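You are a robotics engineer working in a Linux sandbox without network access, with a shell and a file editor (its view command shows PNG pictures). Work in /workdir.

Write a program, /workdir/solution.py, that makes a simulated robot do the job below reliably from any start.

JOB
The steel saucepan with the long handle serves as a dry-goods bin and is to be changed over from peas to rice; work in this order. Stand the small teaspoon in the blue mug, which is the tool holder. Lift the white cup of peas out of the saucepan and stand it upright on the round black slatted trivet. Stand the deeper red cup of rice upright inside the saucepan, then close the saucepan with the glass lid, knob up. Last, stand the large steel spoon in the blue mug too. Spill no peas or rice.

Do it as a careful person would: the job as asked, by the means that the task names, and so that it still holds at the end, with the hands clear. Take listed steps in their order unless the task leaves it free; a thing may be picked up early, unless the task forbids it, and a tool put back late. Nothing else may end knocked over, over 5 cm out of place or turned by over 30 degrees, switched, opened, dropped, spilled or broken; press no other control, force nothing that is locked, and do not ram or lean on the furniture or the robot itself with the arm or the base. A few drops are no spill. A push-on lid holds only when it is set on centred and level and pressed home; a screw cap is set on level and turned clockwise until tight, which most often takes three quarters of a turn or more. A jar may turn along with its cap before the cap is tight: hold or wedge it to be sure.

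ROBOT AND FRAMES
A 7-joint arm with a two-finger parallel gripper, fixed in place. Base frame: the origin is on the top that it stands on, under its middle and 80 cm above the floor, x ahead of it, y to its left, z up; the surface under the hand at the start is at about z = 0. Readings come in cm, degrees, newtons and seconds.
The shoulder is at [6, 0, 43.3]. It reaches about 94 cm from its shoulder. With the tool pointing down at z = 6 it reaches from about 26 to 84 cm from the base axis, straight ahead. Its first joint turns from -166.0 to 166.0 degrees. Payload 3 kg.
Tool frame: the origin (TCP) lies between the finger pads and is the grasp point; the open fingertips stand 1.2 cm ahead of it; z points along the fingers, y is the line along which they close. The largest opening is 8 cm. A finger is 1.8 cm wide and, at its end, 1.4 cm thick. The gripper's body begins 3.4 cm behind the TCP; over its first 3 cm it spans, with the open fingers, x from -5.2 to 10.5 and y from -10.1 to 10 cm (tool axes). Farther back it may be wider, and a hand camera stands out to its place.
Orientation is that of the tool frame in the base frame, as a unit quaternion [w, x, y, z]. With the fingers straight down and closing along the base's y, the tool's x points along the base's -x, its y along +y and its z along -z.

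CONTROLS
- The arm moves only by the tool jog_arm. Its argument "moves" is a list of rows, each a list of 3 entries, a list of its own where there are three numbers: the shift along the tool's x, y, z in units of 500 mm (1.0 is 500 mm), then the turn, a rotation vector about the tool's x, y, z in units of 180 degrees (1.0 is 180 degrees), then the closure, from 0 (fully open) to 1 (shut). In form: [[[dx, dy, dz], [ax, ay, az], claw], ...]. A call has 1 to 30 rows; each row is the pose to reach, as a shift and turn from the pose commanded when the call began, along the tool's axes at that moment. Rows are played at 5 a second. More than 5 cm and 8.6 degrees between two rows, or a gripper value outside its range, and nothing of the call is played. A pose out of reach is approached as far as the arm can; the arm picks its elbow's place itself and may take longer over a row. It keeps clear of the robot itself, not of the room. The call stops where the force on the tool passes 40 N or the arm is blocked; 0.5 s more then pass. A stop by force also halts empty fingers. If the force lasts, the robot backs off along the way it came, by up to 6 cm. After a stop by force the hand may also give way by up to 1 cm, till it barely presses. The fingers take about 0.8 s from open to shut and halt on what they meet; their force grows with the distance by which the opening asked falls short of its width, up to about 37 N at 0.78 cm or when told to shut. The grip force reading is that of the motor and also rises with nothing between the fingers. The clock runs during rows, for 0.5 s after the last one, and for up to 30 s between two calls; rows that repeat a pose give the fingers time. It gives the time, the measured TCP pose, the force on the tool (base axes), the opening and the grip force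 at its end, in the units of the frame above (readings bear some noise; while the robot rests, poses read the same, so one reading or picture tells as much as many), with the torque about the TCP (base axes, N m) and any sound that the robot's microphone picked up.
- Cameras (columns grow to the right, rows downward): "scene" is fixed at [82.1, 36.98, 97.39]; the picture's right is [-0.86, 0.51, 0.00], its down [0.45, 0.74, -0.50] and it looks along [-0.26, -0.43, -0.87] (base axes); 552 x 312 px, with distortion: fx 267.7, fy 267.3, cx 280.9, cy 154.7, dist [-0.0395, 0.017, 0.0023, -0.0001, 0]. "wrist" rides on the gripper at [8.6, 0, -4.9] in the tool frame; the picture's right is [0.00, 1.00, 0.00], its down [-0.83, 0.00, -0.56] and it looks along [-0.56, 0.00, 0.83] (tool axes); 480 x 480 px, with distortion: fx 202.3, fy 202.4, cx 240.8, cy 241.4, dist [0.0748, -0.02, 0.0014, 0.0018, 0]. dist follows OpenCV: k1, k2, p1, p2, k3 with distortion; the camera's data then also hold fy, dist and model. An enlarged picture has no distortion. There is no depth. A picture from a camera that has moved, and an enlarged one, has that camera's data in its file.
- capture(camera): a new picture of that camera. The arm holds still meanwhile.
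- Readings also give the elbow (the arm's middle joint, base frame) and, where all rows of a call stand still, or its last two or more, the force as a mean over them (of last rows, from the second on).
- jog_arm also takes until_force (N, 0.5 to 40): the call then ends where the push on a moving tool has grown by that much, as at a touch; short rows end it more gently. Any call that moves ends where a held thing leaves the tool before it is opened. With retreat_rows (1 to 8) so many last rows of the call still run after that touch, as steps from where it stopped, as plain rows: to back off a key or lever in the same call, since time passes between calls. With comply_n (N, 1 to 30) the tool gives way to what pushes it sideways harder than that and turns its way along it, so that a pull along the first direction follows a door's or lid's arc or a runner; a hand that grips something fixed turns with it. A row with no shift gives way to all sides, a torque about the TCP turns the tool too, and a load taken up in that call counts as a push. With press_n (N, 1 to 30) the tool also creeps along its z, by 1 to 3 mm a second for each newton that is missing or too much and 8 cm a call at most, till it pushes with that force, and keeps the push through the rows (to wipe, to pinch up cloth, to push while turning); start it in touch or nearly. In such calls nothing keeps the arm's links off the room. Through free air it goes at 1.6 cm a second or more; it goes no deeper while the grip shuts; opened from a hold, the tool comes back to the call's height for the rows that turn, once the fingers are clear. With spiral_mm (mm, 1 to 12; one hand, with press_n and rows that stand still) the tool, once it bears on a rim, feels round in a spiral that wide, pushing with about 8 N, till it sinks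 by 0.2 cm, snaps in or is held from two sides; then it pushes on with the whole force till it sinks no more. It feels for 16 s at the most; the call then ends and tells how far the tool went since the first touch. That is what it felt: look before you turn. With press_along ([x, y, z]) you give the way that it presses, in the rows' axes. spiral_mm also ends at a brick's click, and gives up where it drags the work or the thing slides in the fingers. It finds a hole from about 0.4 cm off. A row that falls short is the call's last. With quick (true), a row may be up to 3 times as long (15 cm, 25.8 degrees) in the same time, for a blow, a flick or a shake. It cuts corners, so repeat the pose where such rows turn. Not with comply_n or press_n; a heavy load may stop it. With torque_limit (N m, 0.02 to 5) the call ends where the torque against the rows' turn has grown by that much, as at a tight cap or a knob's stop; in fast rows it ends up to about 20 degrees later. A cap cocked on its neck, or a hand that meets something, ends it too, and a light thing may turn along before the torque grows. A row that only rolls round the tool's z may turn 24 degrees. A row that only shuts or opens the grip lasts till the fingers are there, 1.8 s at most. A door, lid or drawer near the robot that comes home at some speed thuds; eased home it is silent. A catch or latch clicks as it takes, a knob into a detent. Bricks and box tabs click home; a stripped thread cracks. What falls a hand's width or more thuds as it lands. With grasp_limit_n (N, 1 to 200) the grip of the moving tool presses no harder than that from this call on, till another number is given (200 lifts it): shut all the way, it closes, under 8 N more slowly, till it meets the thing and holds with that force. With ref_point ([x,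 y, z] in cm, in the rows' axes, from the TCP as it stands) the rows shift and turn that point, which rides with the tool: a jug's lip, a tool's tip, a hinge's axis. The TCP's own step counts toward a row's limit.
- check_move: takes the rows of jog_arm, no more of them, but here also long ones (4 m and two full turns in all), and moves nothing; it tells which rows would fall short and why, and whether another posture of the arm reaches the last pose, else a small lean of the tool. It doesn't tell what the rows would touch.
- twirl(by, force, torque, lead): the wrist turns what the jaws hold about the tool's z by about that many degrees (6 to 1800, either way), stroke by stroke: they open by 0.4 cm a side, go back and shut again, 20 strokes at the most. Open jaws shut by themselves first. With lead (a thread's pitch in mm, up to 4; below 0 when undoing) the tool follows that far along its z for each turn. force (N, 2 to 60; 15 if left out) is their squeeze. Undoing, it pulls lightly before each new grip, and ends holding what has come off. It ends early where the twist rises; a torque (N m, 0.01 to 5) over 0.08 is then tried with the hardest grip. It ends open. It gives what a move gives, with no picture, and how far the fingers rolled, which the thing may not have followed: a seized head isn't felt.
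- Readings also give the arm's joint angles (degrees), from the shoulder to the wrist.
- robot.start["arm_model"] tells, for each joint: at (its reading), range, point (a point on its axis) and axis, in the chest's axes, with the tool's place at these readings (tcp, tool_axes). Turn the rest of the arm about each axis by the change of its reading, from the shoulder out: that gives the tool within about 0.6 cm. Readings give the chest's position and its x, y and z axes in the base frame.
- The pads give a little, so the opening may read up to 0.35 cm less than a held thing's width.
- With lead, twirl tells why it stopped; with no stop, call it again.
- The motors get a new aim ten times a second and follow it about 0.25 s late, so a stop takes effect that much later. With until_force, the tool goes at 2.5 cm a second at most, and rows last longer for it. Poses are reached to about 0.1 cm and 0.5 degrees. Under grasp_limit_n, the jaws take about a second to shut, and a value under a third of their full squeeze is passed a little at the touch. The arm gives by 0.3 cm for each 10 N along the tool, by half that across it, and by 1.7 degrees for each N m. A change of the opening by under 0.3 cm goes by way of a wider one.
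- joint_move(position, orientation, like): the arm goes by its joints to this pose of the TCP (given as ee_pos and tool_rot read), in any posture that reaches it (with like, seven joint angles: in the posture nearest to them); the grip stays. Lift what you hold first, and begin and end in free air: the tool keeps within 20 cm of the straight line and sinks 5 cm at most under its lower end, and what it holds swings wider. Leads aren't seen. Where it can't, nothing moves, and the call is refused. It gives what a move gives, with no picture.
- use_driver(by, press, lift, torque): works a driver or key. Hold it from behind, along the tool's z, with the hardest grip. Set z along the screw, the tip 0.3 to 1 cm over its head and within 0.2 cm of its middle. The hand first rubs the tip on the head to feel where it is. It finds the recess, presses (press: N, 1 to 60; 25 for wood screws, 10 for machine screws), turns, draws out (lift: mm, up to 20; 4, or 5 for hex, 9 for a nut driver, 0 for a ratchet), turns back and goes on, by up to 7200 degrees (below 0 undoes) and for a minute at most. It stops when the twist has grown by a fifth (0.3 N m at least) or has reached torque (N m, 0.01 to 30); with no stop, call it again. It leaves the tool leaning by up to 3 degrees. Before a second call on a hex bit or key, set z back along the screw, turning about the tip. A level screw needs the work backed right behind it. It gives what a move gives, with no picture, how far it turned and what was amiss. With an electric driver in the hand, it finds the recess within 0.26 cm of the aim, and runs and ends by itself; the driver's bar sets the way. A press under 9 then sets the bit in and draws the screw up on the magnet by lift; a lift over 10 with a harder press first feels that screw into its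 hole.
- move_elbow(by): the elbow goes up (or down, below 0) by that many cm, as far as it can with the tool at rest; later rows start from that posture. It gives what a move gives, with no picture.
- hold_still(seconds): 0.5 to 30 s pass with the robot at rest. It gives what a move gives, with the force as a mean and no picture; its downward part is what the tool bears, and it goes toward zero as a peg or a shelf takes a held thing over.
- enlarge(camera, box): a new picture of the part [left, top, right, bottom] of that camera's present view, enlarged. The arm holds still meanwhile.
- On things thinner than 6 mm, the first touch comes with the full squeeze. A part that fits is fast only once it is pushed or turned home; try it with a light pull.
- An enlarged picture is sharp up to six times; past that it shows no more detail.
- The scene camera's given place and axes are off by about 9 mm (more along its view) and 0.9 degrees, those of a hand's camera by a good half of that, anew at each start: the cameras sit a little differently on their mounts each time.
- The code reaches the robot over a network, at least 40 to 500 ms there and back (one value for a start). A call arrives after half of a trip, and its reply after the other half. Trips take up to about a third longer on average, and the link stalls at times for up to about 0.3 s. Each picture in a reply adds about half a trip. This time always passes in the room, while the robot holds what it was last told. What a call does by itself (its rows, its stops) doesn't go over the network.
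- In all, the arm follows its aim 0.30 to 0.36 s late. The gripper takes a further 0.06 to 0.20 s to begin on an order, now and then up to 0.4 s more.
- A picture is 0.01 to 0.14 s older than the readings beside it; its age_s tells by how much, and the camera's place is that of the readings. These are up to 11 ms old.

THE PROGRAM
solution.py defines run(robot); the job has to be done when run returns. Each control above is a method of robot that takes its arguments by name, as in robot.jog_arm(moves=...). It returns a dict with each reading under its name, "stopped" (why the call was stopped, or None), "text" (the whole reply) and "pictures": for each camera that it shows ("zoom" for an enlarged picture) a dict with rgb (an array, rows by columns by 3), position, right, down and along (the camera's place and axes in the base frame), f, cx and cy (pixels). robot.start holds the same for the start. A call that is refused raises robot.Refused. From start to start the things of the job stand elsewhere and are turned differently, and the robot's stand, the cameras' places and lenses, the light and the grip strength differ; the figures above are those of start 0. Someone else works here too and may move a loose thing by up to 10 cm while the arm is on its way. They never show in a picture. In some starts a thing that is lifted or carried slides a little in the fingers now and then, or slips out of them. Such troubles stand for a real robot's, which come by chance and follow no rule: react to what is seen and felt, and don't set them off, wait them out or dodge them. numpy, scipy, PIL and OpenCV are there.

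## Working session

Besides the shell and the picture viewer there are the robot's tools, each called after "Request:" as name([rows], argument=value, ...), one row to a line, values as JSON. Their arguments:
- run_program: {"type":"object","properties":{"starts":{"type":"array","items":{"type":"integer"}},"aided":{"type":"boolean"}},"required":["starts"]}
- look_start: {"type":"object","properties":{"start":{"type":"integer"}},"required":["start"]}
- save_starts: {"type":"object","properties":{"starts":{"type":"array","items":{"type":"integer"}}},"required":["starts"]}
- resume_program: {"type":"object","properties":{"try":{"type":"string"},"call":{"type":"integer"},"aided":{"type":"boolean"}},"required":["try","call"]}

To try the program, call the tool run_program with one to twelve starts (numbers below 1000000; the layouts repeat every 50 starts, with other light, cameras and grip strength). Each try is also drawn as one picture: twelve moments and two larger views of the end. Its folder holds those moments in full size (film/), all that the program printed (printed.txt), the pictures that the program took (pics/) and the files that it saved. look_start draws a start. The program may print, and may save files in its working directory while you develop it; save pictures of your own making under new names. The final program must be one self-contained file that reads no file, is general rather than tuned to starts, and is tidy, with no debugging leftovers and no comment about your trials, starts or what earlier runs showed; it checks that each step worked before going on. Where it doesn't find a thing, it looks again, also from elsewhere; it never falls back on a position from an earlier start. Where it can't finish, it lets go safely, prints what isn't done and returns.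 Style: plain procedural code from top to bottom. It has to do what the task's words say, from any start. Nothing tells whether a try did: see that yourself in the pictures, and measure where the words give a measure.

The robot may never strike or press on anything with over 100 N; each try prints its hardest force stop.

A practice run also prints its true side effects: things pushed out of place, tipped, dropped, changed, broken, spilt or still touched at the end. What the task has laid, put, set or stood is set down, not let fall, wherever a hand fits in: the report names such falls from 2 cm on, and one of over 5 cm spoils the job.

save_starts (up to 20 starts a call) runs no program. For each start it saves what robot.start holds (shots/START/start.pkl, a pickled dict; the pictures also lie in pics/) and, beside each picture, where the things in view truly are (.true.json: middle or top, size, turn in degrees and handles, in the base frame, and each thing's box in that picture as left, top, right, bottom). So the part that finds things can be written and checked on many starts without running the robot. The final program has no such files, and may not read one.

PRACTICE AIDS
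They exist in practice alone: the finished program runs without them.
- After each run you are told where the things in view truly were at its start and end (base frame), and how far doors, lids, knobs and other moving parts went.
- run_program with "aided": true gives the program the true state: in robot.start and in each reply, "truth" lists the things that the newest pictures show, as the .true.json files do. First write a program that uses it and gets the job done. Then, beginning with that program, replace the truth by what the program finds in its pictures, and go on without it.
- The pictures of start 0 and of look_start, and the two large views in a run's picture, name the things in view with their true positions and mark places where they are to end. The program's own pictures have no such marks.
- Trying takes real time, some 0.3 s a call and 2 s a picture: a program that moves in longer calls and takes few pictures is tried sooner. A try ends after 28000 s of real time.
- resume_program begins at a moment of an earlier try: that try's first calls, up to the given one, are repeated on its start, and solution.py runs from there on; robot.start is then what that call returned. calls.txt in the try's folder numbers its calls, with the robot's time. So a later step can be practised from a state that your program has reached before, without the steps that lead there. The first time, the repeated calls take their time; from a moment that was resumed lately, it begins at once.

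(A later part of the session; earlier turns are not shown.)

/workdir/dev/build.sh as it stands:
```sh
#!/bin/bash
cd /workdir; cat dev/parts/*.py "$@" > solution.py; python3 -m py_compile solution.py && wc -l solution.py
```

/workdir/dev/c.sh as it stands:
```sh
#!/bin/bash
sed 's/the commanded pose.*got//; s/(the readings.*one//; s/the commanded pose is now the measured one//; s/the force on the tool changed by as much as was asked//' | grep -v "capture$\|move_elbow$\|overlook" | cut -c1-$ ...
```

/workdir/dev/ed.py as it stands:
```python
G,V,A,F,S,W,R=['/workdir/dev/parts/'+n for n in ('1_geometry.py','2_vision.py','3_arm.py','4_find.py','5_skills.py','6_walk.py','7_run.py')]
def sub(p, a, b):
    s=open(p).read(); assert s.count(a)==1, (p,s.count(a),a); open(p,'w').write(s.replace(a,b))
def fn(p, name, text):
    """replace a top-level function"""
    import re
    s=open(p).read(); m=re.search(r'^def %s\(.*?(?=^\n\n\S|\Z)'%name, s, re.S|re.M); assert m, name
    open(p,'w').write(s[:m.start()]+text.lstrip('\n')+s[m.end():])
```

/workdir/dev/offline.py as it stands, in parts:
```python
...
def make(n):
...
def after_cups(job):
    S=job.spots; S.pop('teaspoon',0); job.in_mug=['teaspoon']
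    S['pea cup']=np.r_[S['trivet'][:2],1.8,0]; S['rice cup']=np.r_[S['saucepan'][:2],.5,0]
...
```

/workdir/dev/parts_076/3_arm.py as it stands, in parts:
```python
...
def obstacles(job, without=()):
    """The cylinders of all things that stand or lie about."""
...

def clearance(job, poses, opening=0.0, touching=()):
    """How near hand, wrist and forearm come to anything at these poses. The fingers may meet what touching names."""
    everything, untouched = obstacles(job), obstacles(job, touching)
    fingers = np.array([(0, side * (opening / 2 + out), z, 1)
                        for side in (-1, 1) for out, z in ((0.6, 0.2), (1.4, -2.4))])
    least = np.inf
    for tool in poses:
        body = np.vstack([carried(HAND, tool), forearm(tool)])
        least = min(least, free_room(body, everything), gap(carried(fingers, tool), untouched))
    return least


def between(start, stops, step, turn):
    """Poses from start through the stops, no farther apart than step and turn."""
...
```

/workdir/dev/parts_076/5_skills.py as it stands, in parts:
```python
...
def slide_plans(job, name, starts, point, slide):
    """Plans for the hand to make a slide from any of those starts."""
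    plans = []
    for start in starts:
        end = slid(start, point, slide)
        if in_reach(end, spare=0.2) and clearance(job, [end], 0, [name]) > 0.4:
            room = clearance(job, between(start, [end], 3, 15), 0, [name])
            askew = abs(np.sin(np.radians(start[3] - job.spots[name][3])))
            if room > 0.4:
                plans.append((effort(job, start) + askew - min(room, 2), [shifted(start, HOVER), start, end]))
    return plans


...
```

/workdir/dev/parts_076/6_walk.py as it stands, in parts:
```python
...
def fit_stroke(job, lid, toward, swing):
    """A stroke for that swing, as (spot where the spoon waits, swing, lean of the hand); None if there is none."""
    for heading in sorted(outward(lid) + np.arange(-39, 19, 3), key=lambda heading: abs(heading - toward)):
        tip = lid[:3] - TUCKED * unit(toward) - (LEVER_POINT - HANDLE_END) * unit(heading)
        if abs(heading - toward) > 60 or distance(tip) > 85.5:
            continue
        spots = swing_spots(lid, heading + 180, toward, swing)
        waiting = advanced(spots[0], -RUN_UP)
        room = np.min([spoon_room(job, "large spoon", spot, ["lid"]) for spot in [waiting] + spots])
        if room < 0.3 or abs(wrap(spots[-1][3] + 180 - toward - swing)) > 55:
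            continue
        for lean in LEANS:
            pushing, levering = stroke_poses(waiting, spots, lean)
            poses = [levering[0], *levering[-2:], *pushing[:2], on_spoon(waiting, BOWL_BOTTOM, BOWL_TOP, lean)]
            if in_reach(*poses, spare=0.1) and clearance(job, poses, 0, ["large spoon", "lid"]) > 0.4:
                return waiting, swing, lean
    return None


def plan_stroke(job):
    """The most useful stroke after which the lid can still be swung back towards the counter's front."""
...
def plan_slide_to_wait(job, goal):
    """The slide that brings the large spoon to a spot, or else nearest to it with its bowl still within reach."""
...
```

Request:
run_program(starts=[69,78,81,83,85,87,100,101,103,104,106,107], aided=true)

```text
start 69: the program ran to its end; ended at 1430 s after 660 calls; force stops 0; side effects: none; picture: runs/077_start69/film.png
truly, at the start (base frame, cm): teaspoon middle [79.7, -3.5, 0.7], turned -10.0 degrees; mug middle [85.2, -21.4, 4.8], turned 94.0 degrees; cup of peas middle [67.0, -19.0, 4.3], turned 180.0 degrees; trivet middle [31.4, 2.0, 0.9], turned -83.0 degrees; cup of rice middle [51.2, -19.7, 4.3], turned 7.0 degrees; saucepan middle [67.0, -27.4, 4.9], turned -90.0 degrees; saucepan lid middle [108.8, 4.0, 2.9], turned 136.0 degrees; spoon middle [65.2, 4.8, 0.9], turned 105.0 degrees
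truly, at the end (base frame, cm): teaspoon middle [82.9, -22.6, 7.2], turned -23.0 degrees; mug middle [85.2, -21.4, 4.8], turned 94.0 degrees; cup of peas middle [31.5, 2.1, 5.6], turned 120.0 degrees; trivet middle [31.4, 2.0, 0.9], turned -83.0 degrees; cup of rice middle [66.9, -19.1, 4.8], turned 9.0 degrees; saucepan middle [67.0, -27.4, 4.9], turned -90.0 degrees; saucepan lid middle [67.0, -19.3, 12.0], turned 156.0 degrees; spoon middle [82.8, -23.1, 9.2], turned -19.0 degrees; mortar middle [85.0, -38.0, 4.3], turned 180.0 degrees; garlic bulb middle [98.0, -21.0, 4.4], turned -160.0 degrees; carrot middle [108.0, -31.0, 3.4], turned -172.0 degrees; peeled quail egg middle [98.8, -43.3, 1.7], turned 0.0 degrees; wooden board middle [108.0, -25.0, 0.9], turned -178.0 degrees; steel bowl middle [75.0, -52.0, 4.3], turned 180.0 degrees; peeled quail egg middle [98.8, -46.8, 1.7], turned -17.0 degrees; peeled quail egg middle [103.2, -43.3, 1.7], turned -162.0 degrees
truly, parts that move: left burner knob turns from 0 (shut) to 160 (open) degrees: 0 at the start, 0 to 0 on the way, 0 at the end; left pot cupboard door turns from 0 (shut) to 108 (open) degrees: 0 at the start, 0 to 0 on the way, 0 at the end; right pot cupboard door turns from 0 (shut) to 108 (open) degrees: 0 at the start, 0 to 0 on the way, 0 at the end; top counter unit drawer slides from 0 (shut) to 475 (open) mm: 0 at the start, 0 to 0 on the way, 0 at the end
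Trouble: the large spoon has moved.
Trouble: the fingers have lost the large spoon.
Trouble: the hand finds no way to the large spoon.

start 78: the program ran to its end; ended at 1672 s after 813 calls; force stops 0; side effects: none; picture: runs/077_start78/film.png
truly, at the start (base frame, cm): teaspoon middle [89.0, 3.0, 0.7], turned 180.0 degrees; mug middle [91.5, -10.7, 4.8], turned 85.0 degrees; cup of peas middle [77.0, -19.0, 4.3], turned 180.0 degrees; trivet middle [42.8, -7.1, 0.9], turned 7.0 degrees; cup of rice middle [61.1, -30.8, 4.3], turned -167.0 degrees; saucepan middle [77.0, -27.4, 4.9], turned -90.0 degrees; saucepan lid middle [116.2, 1.8, 2.9], turned 3.0 degrees; spoon middle [79.7, -0.1, 0.9], turned 180.0 degrees; left burner knob middle [35.0, -19.0, 5.1], turned to 0.0 degrees (shut 0.0, open 160.0)
truly, at the end (base frame, cm): teaspoon middle [88.6, -11.9, 7.4], turned -8.0 degrees; mug middle [91.5, -10.7, 4.8], turned 85.0 degrees; cup of peas middle [42.8, -6.9, 5.6], turned -178.0 degrees; trivet middle [42.8, -7.1, 0.9], turned 7.0 degrees; cup of rice middle [77.0, -19.0, 4.8], turned -152.0 degrees; saucepan middle [77.0, -27.4, 4.9], turned -90.0 degrees; saucepan lid middle [76.9, -19.0, 12.0], turned -38.0 degrees; spoon middle [89.0, -12.0, 9.6], turned -9.0 degrees; garlic bulb middle [108.0, -21.0, 4.4], turned -160.0 degrees; mortar middle [95.0, -38.0, 4.3], turned 180.0 degrees; carrot middle [118.0, -31.0, 3.4], turned -172.0 degrees; wooden board middle [118.0, -25.0, 0.9], turned -178.0 degrees
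truly, parts that move: left burner knob turns from 0 (shut) to 160 (open) degrees: 0 at the start, 0 to 0 on the way, 0 at the end; right pot cupboard door turns from 0 (shut) to 108 (open) degrees: 0 at the start, 0 to 0 on the way, 0 at the end; top counter unit drawer slides from 0 (shut) to 475 (open) mm: 0 at the start, 0 to 0 on the way, 0 at the end; left pot cupboard door turns from 0 (shut) to 108 (open) degrees: 0 at the start, 0 to 0 on the way, 0 at the end

start 81: the program ran to its end; ended at 1727 s after 853 calls; force stops 0; side effects: none; picture: runs/077_start81/film.png
truly, at the start (base frame, cm): teaspoon middle [79.0, 3.0, 0.7], turned 180.0 degrees; mug middle [85.0, -22.8, 4.8], turned -90.0 degrees; cup of peas middle [67.0, -19.0, 4.3], turned 180.0 degrees; trivet middle [33.0, 1.5, 0.9], turned -75.0 degrees; cup of rice middle [49.4, -16.9, 4.3], turned 85.0 degrees; saucepan middle [67.0, -27.4, 4.9], turned -90.0 degrees; saucepan lid middle [113.5, 4.3, 2.9], turned -136.0 degrees; spoon middle [68.1, -3.6, 0.9], turned 7.0 degrees
truly, at the end (base frame, cm): teaspoon middle [82.4, -20.5, 7.3], turned -12.0 degrees; mug middle [85.0, -22.8, 4.8], turned -90.0 degrees; cup of peas middle [33.0, 1.5, 5.6], turned 150.0 degrees; trivet middle [33.0, 1.5, 0.9], turned -75.0 degrees; cup of rice middle [67.1, -18.9, 4.8], turned 85.0 degrees; saucepan middle [67.0, -27.4, 4.9], turned -90.0 degrees; saucepan lid middle [67.0, -19.0, 12.0], turned -93.0 degrees; spoon middle [82.5, -19.6, 9.5], turned -16.0 degrees; garlic bulb middle [98.0, -21.0, 4.4], turned -160.0 degrees; mortar middle [85.0, -38.0, 4.3], turned 180.0 degrees; carrot middle [108.0, -31.0, 3.4], turned -172.0 degrees; wooden board middle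 [108.0, -25.0, 0.9], turned -178.0 degrees; peeled quail egg middle [98.8, -43.3, 1.7], turned 0.0 degrees; steel bowl middle [75.0, -52.0, 4.3], turned 180.0 degrees; peeled quail egg middle [98.8, -46.8, 1.7], turned -17.0 degrees; peeled quail egg middle [103.2, -43.3, 1.7], turned -162.0 degrees
truly, parts that move: left burner knob turns from 0 (shut) to 160 (open) degrees: 0 at the start, 0 to 0 on the way, 0 at the end; left pot cupboard door turns from 0 (shut) to 108 (open) degrees: 0 at the start, 0 to 0 on the way, 0 at the end; right pot cupboard door turns from 0 (shut) to 108 (open) degrees: 0 at the start, 0 to 0 on the way, 0 at the end; top counter unit drawer slides from 0 (shut) to 475 (open) mm: 0 at the start, 0 to 0 on the way, 0 at the end
Trouble: the fingers get no hold on the teaspoon.
Trouble: the fingers have lost the teaspoon.
Trouble: the fingers have lost the teaspoon.
Trouble: the hand finds no way to the teaspoon.
Trouble: the fingers get no hold on the teaspoon.
Trouble: the fingers have lost the large spoon.

start 83: the program ran to its end; ended at 1463 s after 725 calls; force stops 0; side effects: none; picture: runs/077_start83/film.png
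truly, at the start (base frame, cm): teaspoon middle [63.2, 3.4, 0.7], turned 7.0 degrees; mug middle [79.0, -19.8, 4.8], turned -71.0 degrees; cup of peas middle [62.0, -19.0, 4.3], turned 180.0 degrees; trivet middle [30.6, 3.9, 0.9], turned 79.0 degrees; cup of rice middle [46.0, -13.0, 4.3], turned 180.0 degrees; saucepan middle [62.0, -27.3, 4.9], turned -90.0 degrees; saucepan lid middle [113.4, 2.0, 2.9], turned -151.0 degrees; spoon middle [68.1, -5.3, 0.9], turned 2.0 degrees; left burner knob middle [20.0, -18.9, 5.1], turned to 0.0 degrees (shut 0.0, open 160.0); aluminium pot middle [20.0, -41.5, 18.4], turned 180.0 degrees; skimmer middle [11.3, -38.5, 24.2], turned 149.0 degrees
truly, at the end (base frame, cm): teaspoon middle [75.8, -17.4, 7.3], turned -14.0 degrees; mug middle [79.0, -19.8, 4.8], turned -71.0 degrees; cup of peas middle [30.8, 3.9, 5.6], turned 28.0 degrees; trivet middle [30.6, 3.9, 0.9], turned 79.0 degrees; cup of rice middle [62.1, -19.1, 4.8], turned 45.0 degrees; saucepan middle [62.0, -27.3, 4.9], turned -90.0 degrees; saucepan lid middle [62.0, -19.1, 12.0], turned -108.0 degrees; spoon middle [75.9, -17.6, 9.5], turned -16.0 degrees; garlic bulb middle [93.0, -21.0, 4.4], turned -160.0 degrees; mortar middle [80.0, -38.0, 4.3], turned 180.0 degrees; carrot middle [103.0, -31.0, 3.4], turned -172.0 degrees; wooden board middle [103.0, -25.0, 0.9], turned -178.0 degrees; peeled quail egg middle [93.8, -43.3, 1.7], turned 0.0 degrees; steel bowl middle [70.0, -52.0, 4.3], turned 180.0 degrees; peeled quail egg middle [93.8, -46.8, 1.7], turned -17.0 degrees; peeled quail egg middle [98.2, -43.3, 1.7], turned -162.0 degrees
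truly, parts that move: left burner knob turns from 0 (shut) to 160 (open) degrees: 0 at the start, 0 to 0 on the way, 0 at the end; right pot cupboard door turns from 0 (shut) to 108 (open) degrees: 0 at the start, 0 to 0 on the way, 0 at the end; top counter unit drawer slides from 0 (shut) to 475 (open) mm: 0 at the start, 0 to 0 on the way, 0 at the end; left pot cupboard door turns from 0 (shut) to 108 (open) degrees: 0 at the start, 0 to 0 on the way, 0 at the end
Trouble: the large spoon has moved.

start 85: the program ran to its end; ended at 393 s after 226 calls; force stops 0; side effects: none; picture: runs/077_start85/film.png
truly, at the start (base frame, cm): teaspoon middle [57.3, 7.7, 0.7], turned 157.0 degrees; mug middle [74.2, -19.4, 4.8], turned -82.0 degrees; cup of peas middle [57.0, -19.0, 4.3], turned 180.0 degrees; trivet middle [27.0, 4.2, 0.9], turned -119.0 degrees; cup of rice middle [41.2, -20.3, 4.3], turned -78.0 degrees; saucepan middle [57.0, -27.3, 4.9], turned -90.0 degrees; saucepan lid middle [97.9, 0.4, 2.9], turned -115.0 degrees; spoon middle [59.7, -0.1, 0.9], turned 180.0 degrees; quail egg middle [16.8, -45.9, 20.0], turned 25.0 degrees; quail egg middle [14.6, -44.6, 19.0], turned -111.0 degrees; aluminium pot middle [15.0, -41.5, 18.4], turned 180.0 degrees; quail egg middle [12.8, -46.3, 20.3], turned -171.0 degrees; quail egg middle [12.1, -44.4, 18.3], turned 93.0 degrees; skimmer middle [6.3, -38.5, 24.2], turned 149.0 degrees; pan support middle [13.7, -41.5, 11.0], turned 180.0 degrees; pestle middle [45.0, -55.0, 1.9], turned 180.0 degrees
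truly, at the end (base frame, cm): teaspoon middle [71.2, -17.0, 7.4], turned -15.0 degrees; mug middle [74.2, -19.4, 4.8], turned -82.0 degrees; cup of peas middle [27.0, 4.1, 5.6], turned 44.0 degrees; trivet middle [27.0, 4.2, 0.9], turned -119.0 degrees; cup of rice middle [57.0, -19.1, 4.8], turned -65.0 degrees; saucepan middle [57.0, -27.3, 4.9], turned -90.0 degrees; saucepan lid middle [57.0, -19.1, 12.0], turned -115.0 degrees; spoon middle [71.5, -17.1, 9.6], turned -14.0 degrees; garlic bulb middle [88.0, -21.0, 4.4], turned -160.0 degrees; mortar middle [75.0, -38.0, 4.3], turned 180.0 degrees; carrot middle [98.0, -31.0, 3.4], turned -172.0 degrees; wooden board middle [98.0, -25.0, 0.9], turned -178.0 degrees; peeled quail egg middle [88.8, -43.3, 1.7], turned 0.0 degrees; steel bowl middle [65.0, -52.0, 4.3], turned 180.0 degrees; peeled quail egg middle [93.2, -43.3, 1.7], turned -162.0 degrees; peeled quail egg middle [88.8, -46.8, 1.7], turned -17.0 degrees
truly, parts that move: right pot cupboard door turns from 0 (shut) to 108 (open) degrees: 0 at the start, 0 to 0 on the way, 0 at the end; left burner knob turns from 0 (shut) to 160 (open) degrees: 0 at the start, 0 to 0 on the way, 0 at the end; top counter unit drawer slides from 0 (shut) to 475 (open) mm: 0 at the start, 0 to 0 on the way, 0 at the end; left pot cupboard door turns from 0 (shut) to 108 (open) degrees: 0 at the start, 0 to 0 on the way, 0 at the end

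start 87: the program ran to its end; ended at 487 s after 257 calls; force stops 0; side effects: none; picture: runs/077_start87/film.png
truly, at the start (base frame, cm): teaspoon middle [81.8, 10.2, 0.7], turned -18.0 degrees; mug middle [93.4, -11.4, 4.8], turned 68.0 degrees; cup of peas middle [77.0, -19.0, 4.3], turned 180.0 degrees; trivet middle [50.4, 4.9, 0.9], turned 87.0 degrees; cup of rice middle [61.0, -13.0, 4.3], turned 180.0 degrees; saucepan middle [77.0, -27.4, 4.9], turned -90.0 degrees; saucepan lid middle [116.8, 0.0, 2.9], turned 160.0 degrees; spoon middle [79.7, -0.1, 0.9], turned 180.0 degrees
truly, at the end (base frame, cm): teaspoon middle [90.2, -12.6, 7.2], turned -9.0 degrees; mug middle [93.4, -11.4, 4.8], turned 68.0 degrees; cup of peas middle [50.5, 5.0, 5.6], turned -150.0 degrees; trivet middle [50.4, 4.9, 0.9], turned 87.0 degrees; cup of rice middle [77.1, -18.9, 4.8], turned 29.0 degrees; saucepan middle [77.0, -27.4, 4.9], turned -90.0 degrees; saucepan lid middle [116.8, 0.0, 2.9], turned 160.0 degrees; spoon middle [89.0, -0.7, 0.9], turned -179.0 degrees
truly, parts that move: left burner knob turns from 0 (shut) to 160 (open) degrees: 0 at the start, 0 to 0 on the way, 0 at the end
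Trouble: the fingers have lost the teaspoon.
Trouble: the large spoon has moved.
Trouble: the lid is out of reach, even with the large spoon.
Trouble: the lid is out of reach, even with the large spoon.
Trouble: the lid is out of reach, even with the large spoon.
Trouble: the lid is out of reach, even with the large spoon.
Trouble: the lid is out of reach, even with the large spoon.
Trouble: the lid is out of reach, even with the large spoon.
Trouble: the lid is out of reach, even with the large spoon.
Trouble: the lid is out of reach, even with the large spoon.
Trouble: the lid is out of reach, even with the large spoon.
Trouble: the lid is out of reach, even with the large spoon.
Trouble: the lid is out of reach, even with the large spoon.
Trouble: the lid is out of reach, even with the large spoon.
Trouble: the lid is out of reach, even with the large spoon.
Trouble: the lid is out of reach, even with the large spoon.
Trouble: the lid is out of reach, even with the large spoon.
Trouble: the lid is out of reach, even with the large spoon.
Trouble: the lid is out of reach, even with the large spoon.
Trouble: the lid is out of reach, even with the large spoon.
Trouble: the lid is out of reach, even with the large spoon.
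Not done: lid onto the saucepan, large spoon into the mug.

start 100: the program ran to its end; ended at 391 s after 224 calls; force stops 0; side effects: none; picture: runs/077_start100/film.png
truly, at the start (base frame, cm): teaspoon middle [70.4, -6.0, 0.7], turned -3.0 degrees; mug middle [83.8, -22.1, 4.8], turned -116.0 degrees; cup of peas middle [67.0, -19.0, 4.3], turned 180.0 degrees; trivet middle [28.8, 2.9, 0.9], turned -37.0 degrees; cup of rice middle [49.4, -23.4, 4.3], turned -65.0 degrees; saucepan middle [67.0, -27.3, 4.9], turned -90.0 degrees; saucepan lid middle [91.0, 5.1, 2.9], turned 97.0 degrees; spoon middle [65.5, 7.0, 0.9], turned 106.0 degrees; left burner knob middle [25.0, -18.9, 5.1], turned to 0.0 degrees (shut 0.0, open 160.0)
truly, at the end (base frame, cm): teaspoon middle [82.0, -19.9, 7.3], turned -16.0 degrees; mug middle [83.8, -22.1, 4.8], turned -116.0 degrees; cup of peas middle [28.9, 2.7, 5.6], turned 105.0 degrees; trivet middle [28.8, 2.9, 0.9], turned -37.0 degrees; cup of rice middle [66.9, -19.0, 4.8], turned -52.0 degrees; saucepan middle [67.0, -27.3, 4.9], turned -90.0 degrees; saucepan lid middle [67.0, -19.1, 12.0], turned 97.0 degrees; spoon middle [82.0, -19.9, 9.6], turned -14.0 degrees; garlic bulb middle [98.0, -21.0, 4.4], turned -160.0 degrees; mortar middle [85.0, -38.0, 4.3], turned 180.0 degrees; carrot middle [108.0, -31.0, 3.4], turned -172.0 degrees; wooden board middle [108.0, -25.0, 0.9], turned -178.0 degrees; peeled quail egg middle [98.8, -43.3, 1.7], turned 0.0 degrees; steel bowl middle [75.0, -52.0, 4.3], turned 180.0 degrees; peeled quail egg middle [98.8, -46.7, 1.7], turned -17.0 degrees; peeled quail egg middle [103.2, -43.3, 1.7], turned -162.0 degrees
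truly, parts that move: left burner knob turns from 0 (shut) to 160 (open) degrees: 0 at the start, 0 to 0 on the way, 0 at the end; right pot cupboard door turns from 0 (shut) to 108 (open) degrees: 0 at the start, 0 to 0 on the way, 0 at the end; top counter unit drawer slides from 0 (shut) to 475 (open) mm: 0 at the start, 0 to 0 on the way, 0 at the end; second counter unit drawer slides from 0 (shut) to 475 (open) mm: 0 at the start, 0 to 0 on the way, 0 at the end; left pot cupboard door turns from 0 (shut) to 108 (open) degrees: 0 at the start, 0 to 0 on the way, 0 at the end
Trouble: the teaspoon has moved.

start 101: the program ran to its end; ended at 463 s after 224 calls; force stops 0; side effects: none; picture: runs/077_start101/film.png
truly, at the start (base frame, cm): teaspoon middle [76.0, 4.2, 0.7], turned -95.0 degrees; mug middle [75.0, -22.8, 4.8], turned -90.0 degrees; cup of peas middle [57.0, -19.0, 4.3], turned 180.0 degrees; trivet middle [28.5, 0.3, 0.9], turned -131.0 degrees; cup of rice middle [40.6, -30.6, 4.3], turned 171.0 degrees; saucepan middle [57.0, -27.3, 4.9], turned -90.0 degrees; saucepan lid middle [90.8, 0.3, 2.9], turned 12.0 degrees; spoon middle [59.3, 4.5, 0.9], turned 143.0 degrees
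truly, at the end (base frame, cm): teaspoon middle [72.4, -20.1, 7.4], turned -19.0 degrees; mug middle [75.0, -22.8, 4.8], turned -90.0 degrees; cup of peas middle [28.6, 0.2, 5.6], turned 90.0 degrees; trivet middle [28.5, 0.3, 0.9], turned -131.0 degrees; cup of rice middle [56.9, -19.0, 4.8], turned -161.0 degrees; saucepan middle [57.0, -27.3, 4.9], turned -90.0 degrees; saucepan lid middle [56.9, -19.2, 12.0], turned 12.0 degrees; spoon middle [72.6, -20.3, 9.6], turned -16.0 degrees; garlic bulb middle [88.0, -21.0, 4.4], turned -160.0 degrees; mortar middle [75.0, -38.0, 4.3], turned 180.0 degrees; carrot middle [98.0, -31.0, 3.4], turned -172.0 degrees; wooden board middle [98.0, -25.0, 0.9], turned -178.0 degrees; peeled quail egg middle [88.8, -43.3, 1.7], turned 0.0 degrees; steel bowl middle [65.0, -52.0, 4.3], turned 180.0 degrees; peeled quail egg middle [88.8, -46.8, 1.7], turned -17.0 degrees; peeled quail egg middle [93.2, -43.3, 1.7], turned -162.0 degrees
truly, parts that move: left pot cupboard door turns from 0 (shut) to 108 (open) degrees: 0 at the start, 0 to 0 on the way, 0 at the end; left burner knob turns from 0 (shut) to 160 (open) degrees: 0 at the start, 0 to 0 on the way, 0 at the end
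Trouble: the hand finds no way to the lid.

start 103: the program ran to its end; ended at 339 s after 198 calls; force stops 1, the hardest at 40 N; side effects: none; picture: runs/077_start103/film.png
truly, at the start (base frame, cm): teaspoon middle [74.0, 3.0, 0.7], turned 180.0 degrees; mug middle [80.0, -22.8, 4.8], turned -90.0 degrees; cup of peas middle [62.0, -19.0, 4.3], turned 180.0 degrees; trivet middle [25.9, 2.2, 0.9], turned -112.0 degrees; cup of rice middle [44.2, -11.2, 4.3], turned 85.0 degrees; saucepan middle [62.0, -27.3, 4.9], turned -90.0 degrees; saucepan lid middle [96.3, 1.9, 2.9], turned -113.0 degrees; spoon middle [61.3, 2.1, 0.9], turned -75.0 degrees
truly, at the end (base frame, cm): teaspoon middle [77.3, -20.3, 7.4], turned -16.0 degrees; mug middle [80.0, -22.8, 4.8], turned -90.0 degrees; cup of peas middle [26.4, 2.3, 5.6], turned 103.0 degrees; trivet middle [25.9, 2.2, 0.9], turned -112.0 degrees; cup of rice middle [61.9, -18.9, 4.8], turned 84.0 degrees; saucepan middle [62.0, -27.3, 4.9], turned -90.0 degrees; saucepan lid middle [61.8, -19.1, 12.0], turned -117.0 degrees; spoon middle [77.6, -20.2, 9.7], turned -15.0 degrees; garlic bulb middle [93.0, -21.0, 4.4], turned -160.0 degrees; mortar middle [80.0, -38.0, 4.3], turned 180.0 degrees; carrot middle [103.0, -31.0, 3.4], turned -172.0 degrees; wooden board middle [103.0, -25.0, 0.9], turned -178.0 degrees; peeled quail egg middle [93.8, -43.3, 1.7], turned 0.0 degrees; steel bowl middle [70.0, -52.0, 4.3], turned 180.0 degrees; peeled quail egg middle [93.8, -46.8, 1.7], turned -17.0 degrees; peeled quail egg middle [98.2, -43.3, 1.7], turned -162.0 degrees
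truly, parts that move: left burner knob turns from 0 (shut) to 160 (open) degrees: 0 at the start, 0 to 0 on the way, 0 at the end; right pot cupboard door turns from 0 (shut) to 108 (open) degrees: 0 at the start, 0 to 0 on the way, 0 at the end

start 104: the program ran to its end; ended at 876 s after 486 calls; force stops 0; side effects: none; picture: runs/077_start104/film.png
truly, at the start (base frame, cm): teaspoon middle [70.7, 9.7, 0.7], turned -37.0 degrees; mug middle [85.0, -22.8, 4.8], turned -90.0 degrees; cup of peas middle [67.0, -19.0, 4.3], turned 180.0 degrees; trivet middle [33.6, 0.1, 0.9], turned -74.0 degrees; cup of rice middle [51.0, -13.0, 4.3], turned 180.0 degrees; saucepan middle [67.0, -27.4, 4.9], turned -90.0 degrees; saucepan lid middle [106.3, 2.9, 2.9], turned -1.0 degrees; spoon middle [57.8, 5.1, 0.9], turned 73.0 degrees
truly, at the end (base frame, cm): teaspoon middle [82.3, -20.3, 7.4], turned -17.0 degrees; mug middle [85.0, -22.8, 4.8], turned -90.0 degrees; cup of peas middle [33.6, 0.2, 5.6], turned 150.0 degrees; trivet middle [33.6, 0.1, 0.9], turned -74.0 degrees; cup of rice middle [67.1, -18.9, 4.8], turned 180.0 degrees; saucepan middle [67.0, -27.4, 4.9], turned -90.0 degrees; saucepan lid middle [67.1, -19.0, 12.0], turned 40.0 degrees; spoon middle [82.6, -20.2, 9.6], turned -15.0 degrees; garlic bulb middle [98.0, -21.0, 4.4], turned -160.0 degrees; mortar middle [85.0, -38.0, 4.3], turned 180.0 degrees; carrot middle [108.0, -31.0, 3.4], turned -172.0 degrees; wooden board middle [108.0, -25.0, 0.9], turned -178.0 degrees; peeled quail egg middle [98.8, -43.3, 1.7], turned 0.0 degrees; steel bowl middle [75.0, -52.0, 4.3], turned 180.0 degrees; peeled quail egg middle [98.8, -46.8, 1.7], turned -17.0 degrees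; peeled quail egg middle [103.2, -43.3, 1.7], turned -162.0 degrees
truly, parts that move: left burner knob turns from 0 (shut) to 160 (open) degrees: 0 at the start, 0 to 0 on the way, 0 at the end

start 106: the program ran to its end; ended at 362 s after 214 calls; force stops 0; side effects: none; picture: runs/077_start106/film.png
truly, at the start (base frame, cm): teaspoon middle [60.9, 8.6, 0.7], turned 43.0 degrees; mug middle [75.7, -19.5, 4.8], turned -87.0 degrees; cup of peas middle [57.0, -19.0, 4.3], turned 180.0 degrees; trivet middle [26.7, 0.7, 0.9], turned -83.0 degrees; cup of rice middle [41.6, -18.1, 4.3], turned 84.0 degrees; saucepan middle [57.0, -27.3, 4.9], turned -90.0 degrees; saucepan lid middle [98.1, 0.8, 2.9], turned 109.0 degrees; spoon middle [66.1, -5.4, 0.9], turned -5.0 degrees
truly, at the end (base frame, cm): teaspoon middle [73.0, -17.1, 7.3], turned -16.0 degrees; mug middle [75.7, -19.5, 4.8], turned -87.0 degrees; cup of peas middle [26.7, 0.7, 5.6], turned 89.0 degrees; trivet middle [26.7, 0.7, 0.9], turned -83.0 degrees; cup of rice middle [57.0, -18.9, 4.8], turned 83.0 degrees; saucepan middle [57.0, -27.3, 4.9], turned -90.0 degrees; saucepan lid middle [56.7, -19.0, 12.0], turned 109.0 degrees; spoon middle [73.2, -17.1, 9.5], turned -15.0 degrees; garlic bulb middle [88.0, -21.0, 4.4], turned -160.0 degrees; mortar middle [75.0, -38.0, 4.3], turned 180.0 degrees; carrot middle [98.0, -31.0, 3.4], turned -172.0 degrees; wooden board middle [98.0, -25.0, 0.9], turned -178.0 degrees; peeled quail egg middle [88.8, -43.3, 1.7], turned 0.0 degrees; peeled quail egg middle [93.2, -43.3, 1.7], turned -162.0 degrees; steel bowl middle [65.0, -52.0, 4.3], turned 180.0 degrees; peeled quail egg middle [88.8, -46.8, 1.7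], turned -17.0 degrees
truly, parts that move: left burner knob turns from 0 (shut) to 160 (open) degrees: 0 at the start, 0 to 0 on the way, 0 at the end; left pot cupboard door turns from 0 (shut) to 108 (open) degrees: 0 at the start, 0 to 0 on the way, 0 at the end

start 107: the program ran to its end; ended at 969 s after 479 calls; force stops 0; side effects: none; picture: runs/077_start107/film.png
truly, at the start (base frame, cm): teaspoon middle [70.3, 9.3, 0.7], turned -149.0 degrees; mug middle [77.5, -21.0, 4.8], turned -103.0 degrees; cup of peas middle [62.0, -19.0, 4.3], turned 180.0 degrees; trivet middle [27.1, 7.4, 0.9], turned -179.0 degrees; cup of rice middle [45.2, -20.5, 4.3], turned 5.0 degrees; saucepan middle [62.0, -27.3, 4.9], turned -90.0 degrees; saucepan lid middle [102.5, 0.3, 2.9], turned -13.0 degrees; spoon middle [64.7, -0.1, 0.9], turned 180.0 degrees; left burner knob middle [20.0, -18.9, 5.1], turned to 0.0 degrees (shut 0.0, open 160.0)
truly, at the end (base frame, cm): teaspoon middle [76.6, -16.7, 7.5], turned -61.0 degrees; mug middle [77.5, -21.0, 4.8], turned -103.0 degrees; cup of peas middle [27.1, 7.8, 5.6], turned 49.0 degrees; trivet middle [27.1, 7.4, 0.9], turned -179.0 degrees; cup of rice middle [62.0, -19.0, 4.8], turned 19.0 degrees; saucepan middle [62.0, -27.3, 4.9], turned -90.0 degrees; saucepan lid middle [62.0, -19.1, 12.0], turned 2.0 degrees; spoon middle [75.5, -18.4, 8.7], turned -19.0 degrees; garlic bulb middle [93.0, -21.0, 4.4], turned -160.0 degrees; mortar middle [80.0, -38.0, 4.3], turned 180.0 degrees; carrot middle [103.0, -31.0, 3.4], turned -172.0 degrees; wooden board middle [103.0, -25.0, 0.9], turned -178.0 degrees; peeled quail egg middle [93.8, -43.3, 1.7], turned 0.0 degrees; steel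 bowl middle [70.0, -52.0, 4.3], turned 180.0 degrees; peeled quail egg middle [93.8, -46.8, 1.7], turned -17.0 degrees; peeled quail egg middle [98.2, -43.3, 1.7], turned -162.0 degrees
truly, parts that move: left burner knob turns from 0 (shut) to 160 (open) degrees: 0 at the start, 0 to 0 on the way, 0 at the end; right pot cupboard door turns from 0 (shut) to 108 (open) degrees: 0 at the start, 0 to 0 on the way, 0 at the end; top counter unit drawer slides from 0 (shut) to 475 (open) mm: 0 at the start, 0 to 0 on the way, 0 at the end; left pot cupboard door turns from 0 (shut) to 108 (open) degrees: 0 at the start, 0 to 0 on the way, 0 at the end
Trouble: the fingers have lost the teaspoon.
Trouble: the hand finds no way to the teaspoon.
```

```bash
cd /workdir; n=$(grep -n "plan_stroke" runs/077_start87/log.txt | head -1 | cut -d: -f1); sed -n "$((n-3)),$((n+110))p" runs/077_start87/log.txt | dev/c.sh 170 | sed -E 's/ F \[[^]]*\]//' | grep -v "None 0.0s\|back_off\|plan_slide \|'trivet\|'mug\|cup'\|'saucepan" | head -50; grep "search ('lid'" runs/077_start87/log.txt | cut -c1-70 | tr '\n' ' '; grep read_survey runs/077_start87/log.txt; grep -B3 -A2 "passed 40\|40 N" runs/077_start103/log.txt | dev/c.sh 200
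```

```text
   * plan_stroke ([96.2, 2.4, 0.0, 165.0], -15, 40, [116.9, 0.0]) 0.8s
   * plan_slide_to_wait [[73.9, -0.1, 2.9, 165.4, -25.0, 0.0], [86.6, 4.9, 2.9, 135.4, -25.0, 0.0]] 2.1s
160 travel<line_up  [74.78, -4.91, 18.9] w 8.0     
161 travel<line_up  [73.99, -0.04, 12.85] w 8.0     
   * search ('large spoon', [79.69, -0.04, 0.0, 180.18], 0.72) 0.2s
   * search ('large spoon', [79.14, 0.03, 1.86, 177.75], 0.53) 0.2s
   * plan_slide_to_wait [[73.8, -0.1, 2.9, 165.2, -25.0, 0.0], [86.5, 4.8, 2.9, 135.2, -25.0, 0.0]] 1.2s
165 travel<line_up  [73.87, -0.19, 12.83] w 8.0     
166 drag<walk_lid {'grasp_limit_n': 200} [73.8, -0.06, 12.91] w 0.0 f23.3    
167 lower<drag {'until_force': 5} [73.69, -0.21, 4.3] w 0.0 f23.5     spoon([89.0,-0.7,0.9],-179.0,0)
   * search ('large spoon', [88.87, -0.69, 0.0, 180.94], 0.46) 0.2s
   * plan_stroke None 1.6s
   * plan_stroke None 1.5s
175 travel<review  [60.28, -2.09, 42.99] w 7.98     
176 travel<review  [49.85, -3.48, 42.99] w 7.98     
   * search ('lid', [116.94, 0.02, 0.0, 0.0], 0.72) 0.0s
   * search ('large spoon', [89.07, -0.59, 0.0, 181.5], 0.72) 0.3s
   * plan_stroke None 1.5s
   * plan_stroke None 1.5s
   * plan_stroke None 1.5s
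   * plan_stroke None 1.5s
192 travel<review  [60.42, 0.37, 43.07] w 7.98     
193 travel<review  [49.86, -3.44, 42.94] w 7.98     
   * search ('lid', [116.91, 0.05, 0.0, 0.0], 0.72) 0.1s
   * search ('large spoon', [89.17, -0.57, 0.0, 181.3], 0.71) 0.3s
   * plan_stroke None 1.5s
   * plan_stroke None 1.5s
   * plan_stroke None 1.5s
   * search ('lid', [116.94, 0.02, 0.0, 0.0], 0.72) 0.0s    * search ('lid', [116.91, 0.05, 0.0, 0.0], 0.72) 0.1s    * search ('lid', [116.91, -0.0, 0.0, 0.0], 0.72) 0.0s    * search ('lid', [116.91, 0.02, 0.0, 0.0], 0.72) 0.0s    * search ('lid', [116.91, 0.02, 0.0, 0.0], 0.72) 0.1s    * read_survey ([], [0.58, 0.0, 0.98, 0.28, 0.31, 0.0], [83.8, 13.9, 0.0, 89.4]) 6.7s
   * search ('lid', [96.21, 1.84, 0.0, 0.0], 0.5) 0.0s
123 touch<drag {'until_force': 2} [88.08, 1.92, 2.62] F [0.3, 0.2, 0.7] w 0.02   stopped in row 13: ;   
124 drag<fetch_lid {'press_n': 10} [88.13, 1.84, 2.6] F [0.7, 0.9, 2.1] w 0.02 f0.5  stopped in row 4: the force on the tool passed its limit at 40 N   
125 drag<fetch_lid {'press_n': 10} [78.82, 1.52, 2.37] F [-11.6, -0.7, 18.4] w 0.02      saucepanlid([88.0,1.0,2.9],-117.0,0)
126 withdraw<drag  [78.75, 1.47, 4.93] F [0.5, -0.2, 0.2] w 0.02     
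```

```bash
cd /workdir; cat > /tmp/t.py <<'EOF'
import sys; sys.path.insert(0,'/workdir/dev')
from offline import *
for n in (37,27):
  for sp in ([89,-.7,181],[86,4,180],[84,-6,185],[72,3,175]):
    job=make(n); after_cups(job); job.spots['large spoon']=np.array([sp[0],sp[1],0,sp[2]],float); out=[]
    for dx in (0,.15,.3,.45):
        job.spots['lid']=make(n).spots['lid']+[dx,0,0,0]
        s=plan_stroke(job); out.append('-' if not s else '%d/%s'%(s[1],'ok' if plan_slide_to_wait(job,s[0]) else 'noslide'))
    print(n,sp,out)
EOF
python3 /tmp/t.py > /tmp/before.txt &
cat > /tmp/e.py <<'EOF'
import sys,time
time.sleep(3)
sys.path.insert(0,'dev')
from ed import *
sub(A, '''def clearance(job, poses, opening=0.0, touching=()):
    """How near hand, wrist and forearm come to anything at these poses. The fingers may meet what touching names."""
    everything, untouched = obstacles(job), obstacles(job, touching)''', '''def clearance(job, poses, opening=0.0, touching=(), gone=()):
    """How near hand, wrist and forearm come to anything at these poses.

    The fingers may meet what touching names; what gone names will have left its place by then.
    """
    everything, untouched = obstacles(job, gone), obstacles(job, [*touching, *gone])''')
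sub(W, 'clearance(job, poses, 0, ["large spoon", "lid"])', 'clearance(job, poses, touching=["lid"], gone=["large spoon"])')
sub(S, 'clearance(job, [end], 0, [name]) > 0.4', 'clearance(job, [end], gone=[name]) > 0.4')
sub(S, 'clearance(job, between(start, [end], 3, 15), 0, [name])', 'clearance(job, between(start, [end], 3, 15), gone=[name])')
EOF
python3 /tmp/e.py; python3 /tmp/t.py > /tmp/after.txt; wait; paste /tmp/before.txt <(cut -d']' -f2 /tmp/after.txt); dev/build.sh dev/log.py; awk 'length>120' dev/parts/*.py
```

```text
37 [89, -0.7, 181] ['-', '-', '-', '-']	 ['-15/ok', '-15/ok', '-15/ok', '-'
37 [86, 4, 180] ['-', '-', '-', '-']	 ['-15/ok', '-15/ok', '-15/ok', '-'
37 [84, -6, 185] ['-15/ok', '-15/ok', '-15/ok', '-']	 ['-15/ok', '-15/ok', '-15/ok', '-'
37 [72, 3, 175] ['-15/ok', '-15/ok', '-15/ok', '-']	 ['-15/ok', '-15/ok', '-15/ok', '-'
27 [89, -0.7, 181] ['15/ok', '15/ok', '15/ok', '15/ok']	 ['-15/ok', '-15/ok', '-15/ok', '-15/ok'
27 [86, 4, 180] ['15/ok', '-15/ok', '15/ok', '15/ok']	 ['-15/ok', '-15/ok', '-15/ok', '-15/ok'
27 [84, -6, 185] ['-15/ok', '-15/ok', '-15/ok', '-15/ok']	 ['-15/ok', '-15/ok', '-15/ok', '-15/ok'
27 [72, 3, 175] ['-15/ok', '-15/ok', '-15/ok', '-15/ok']	 ['-15/ok', '-15/ok', '-15/ok', '-15/ok'
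1492 solution.py
```

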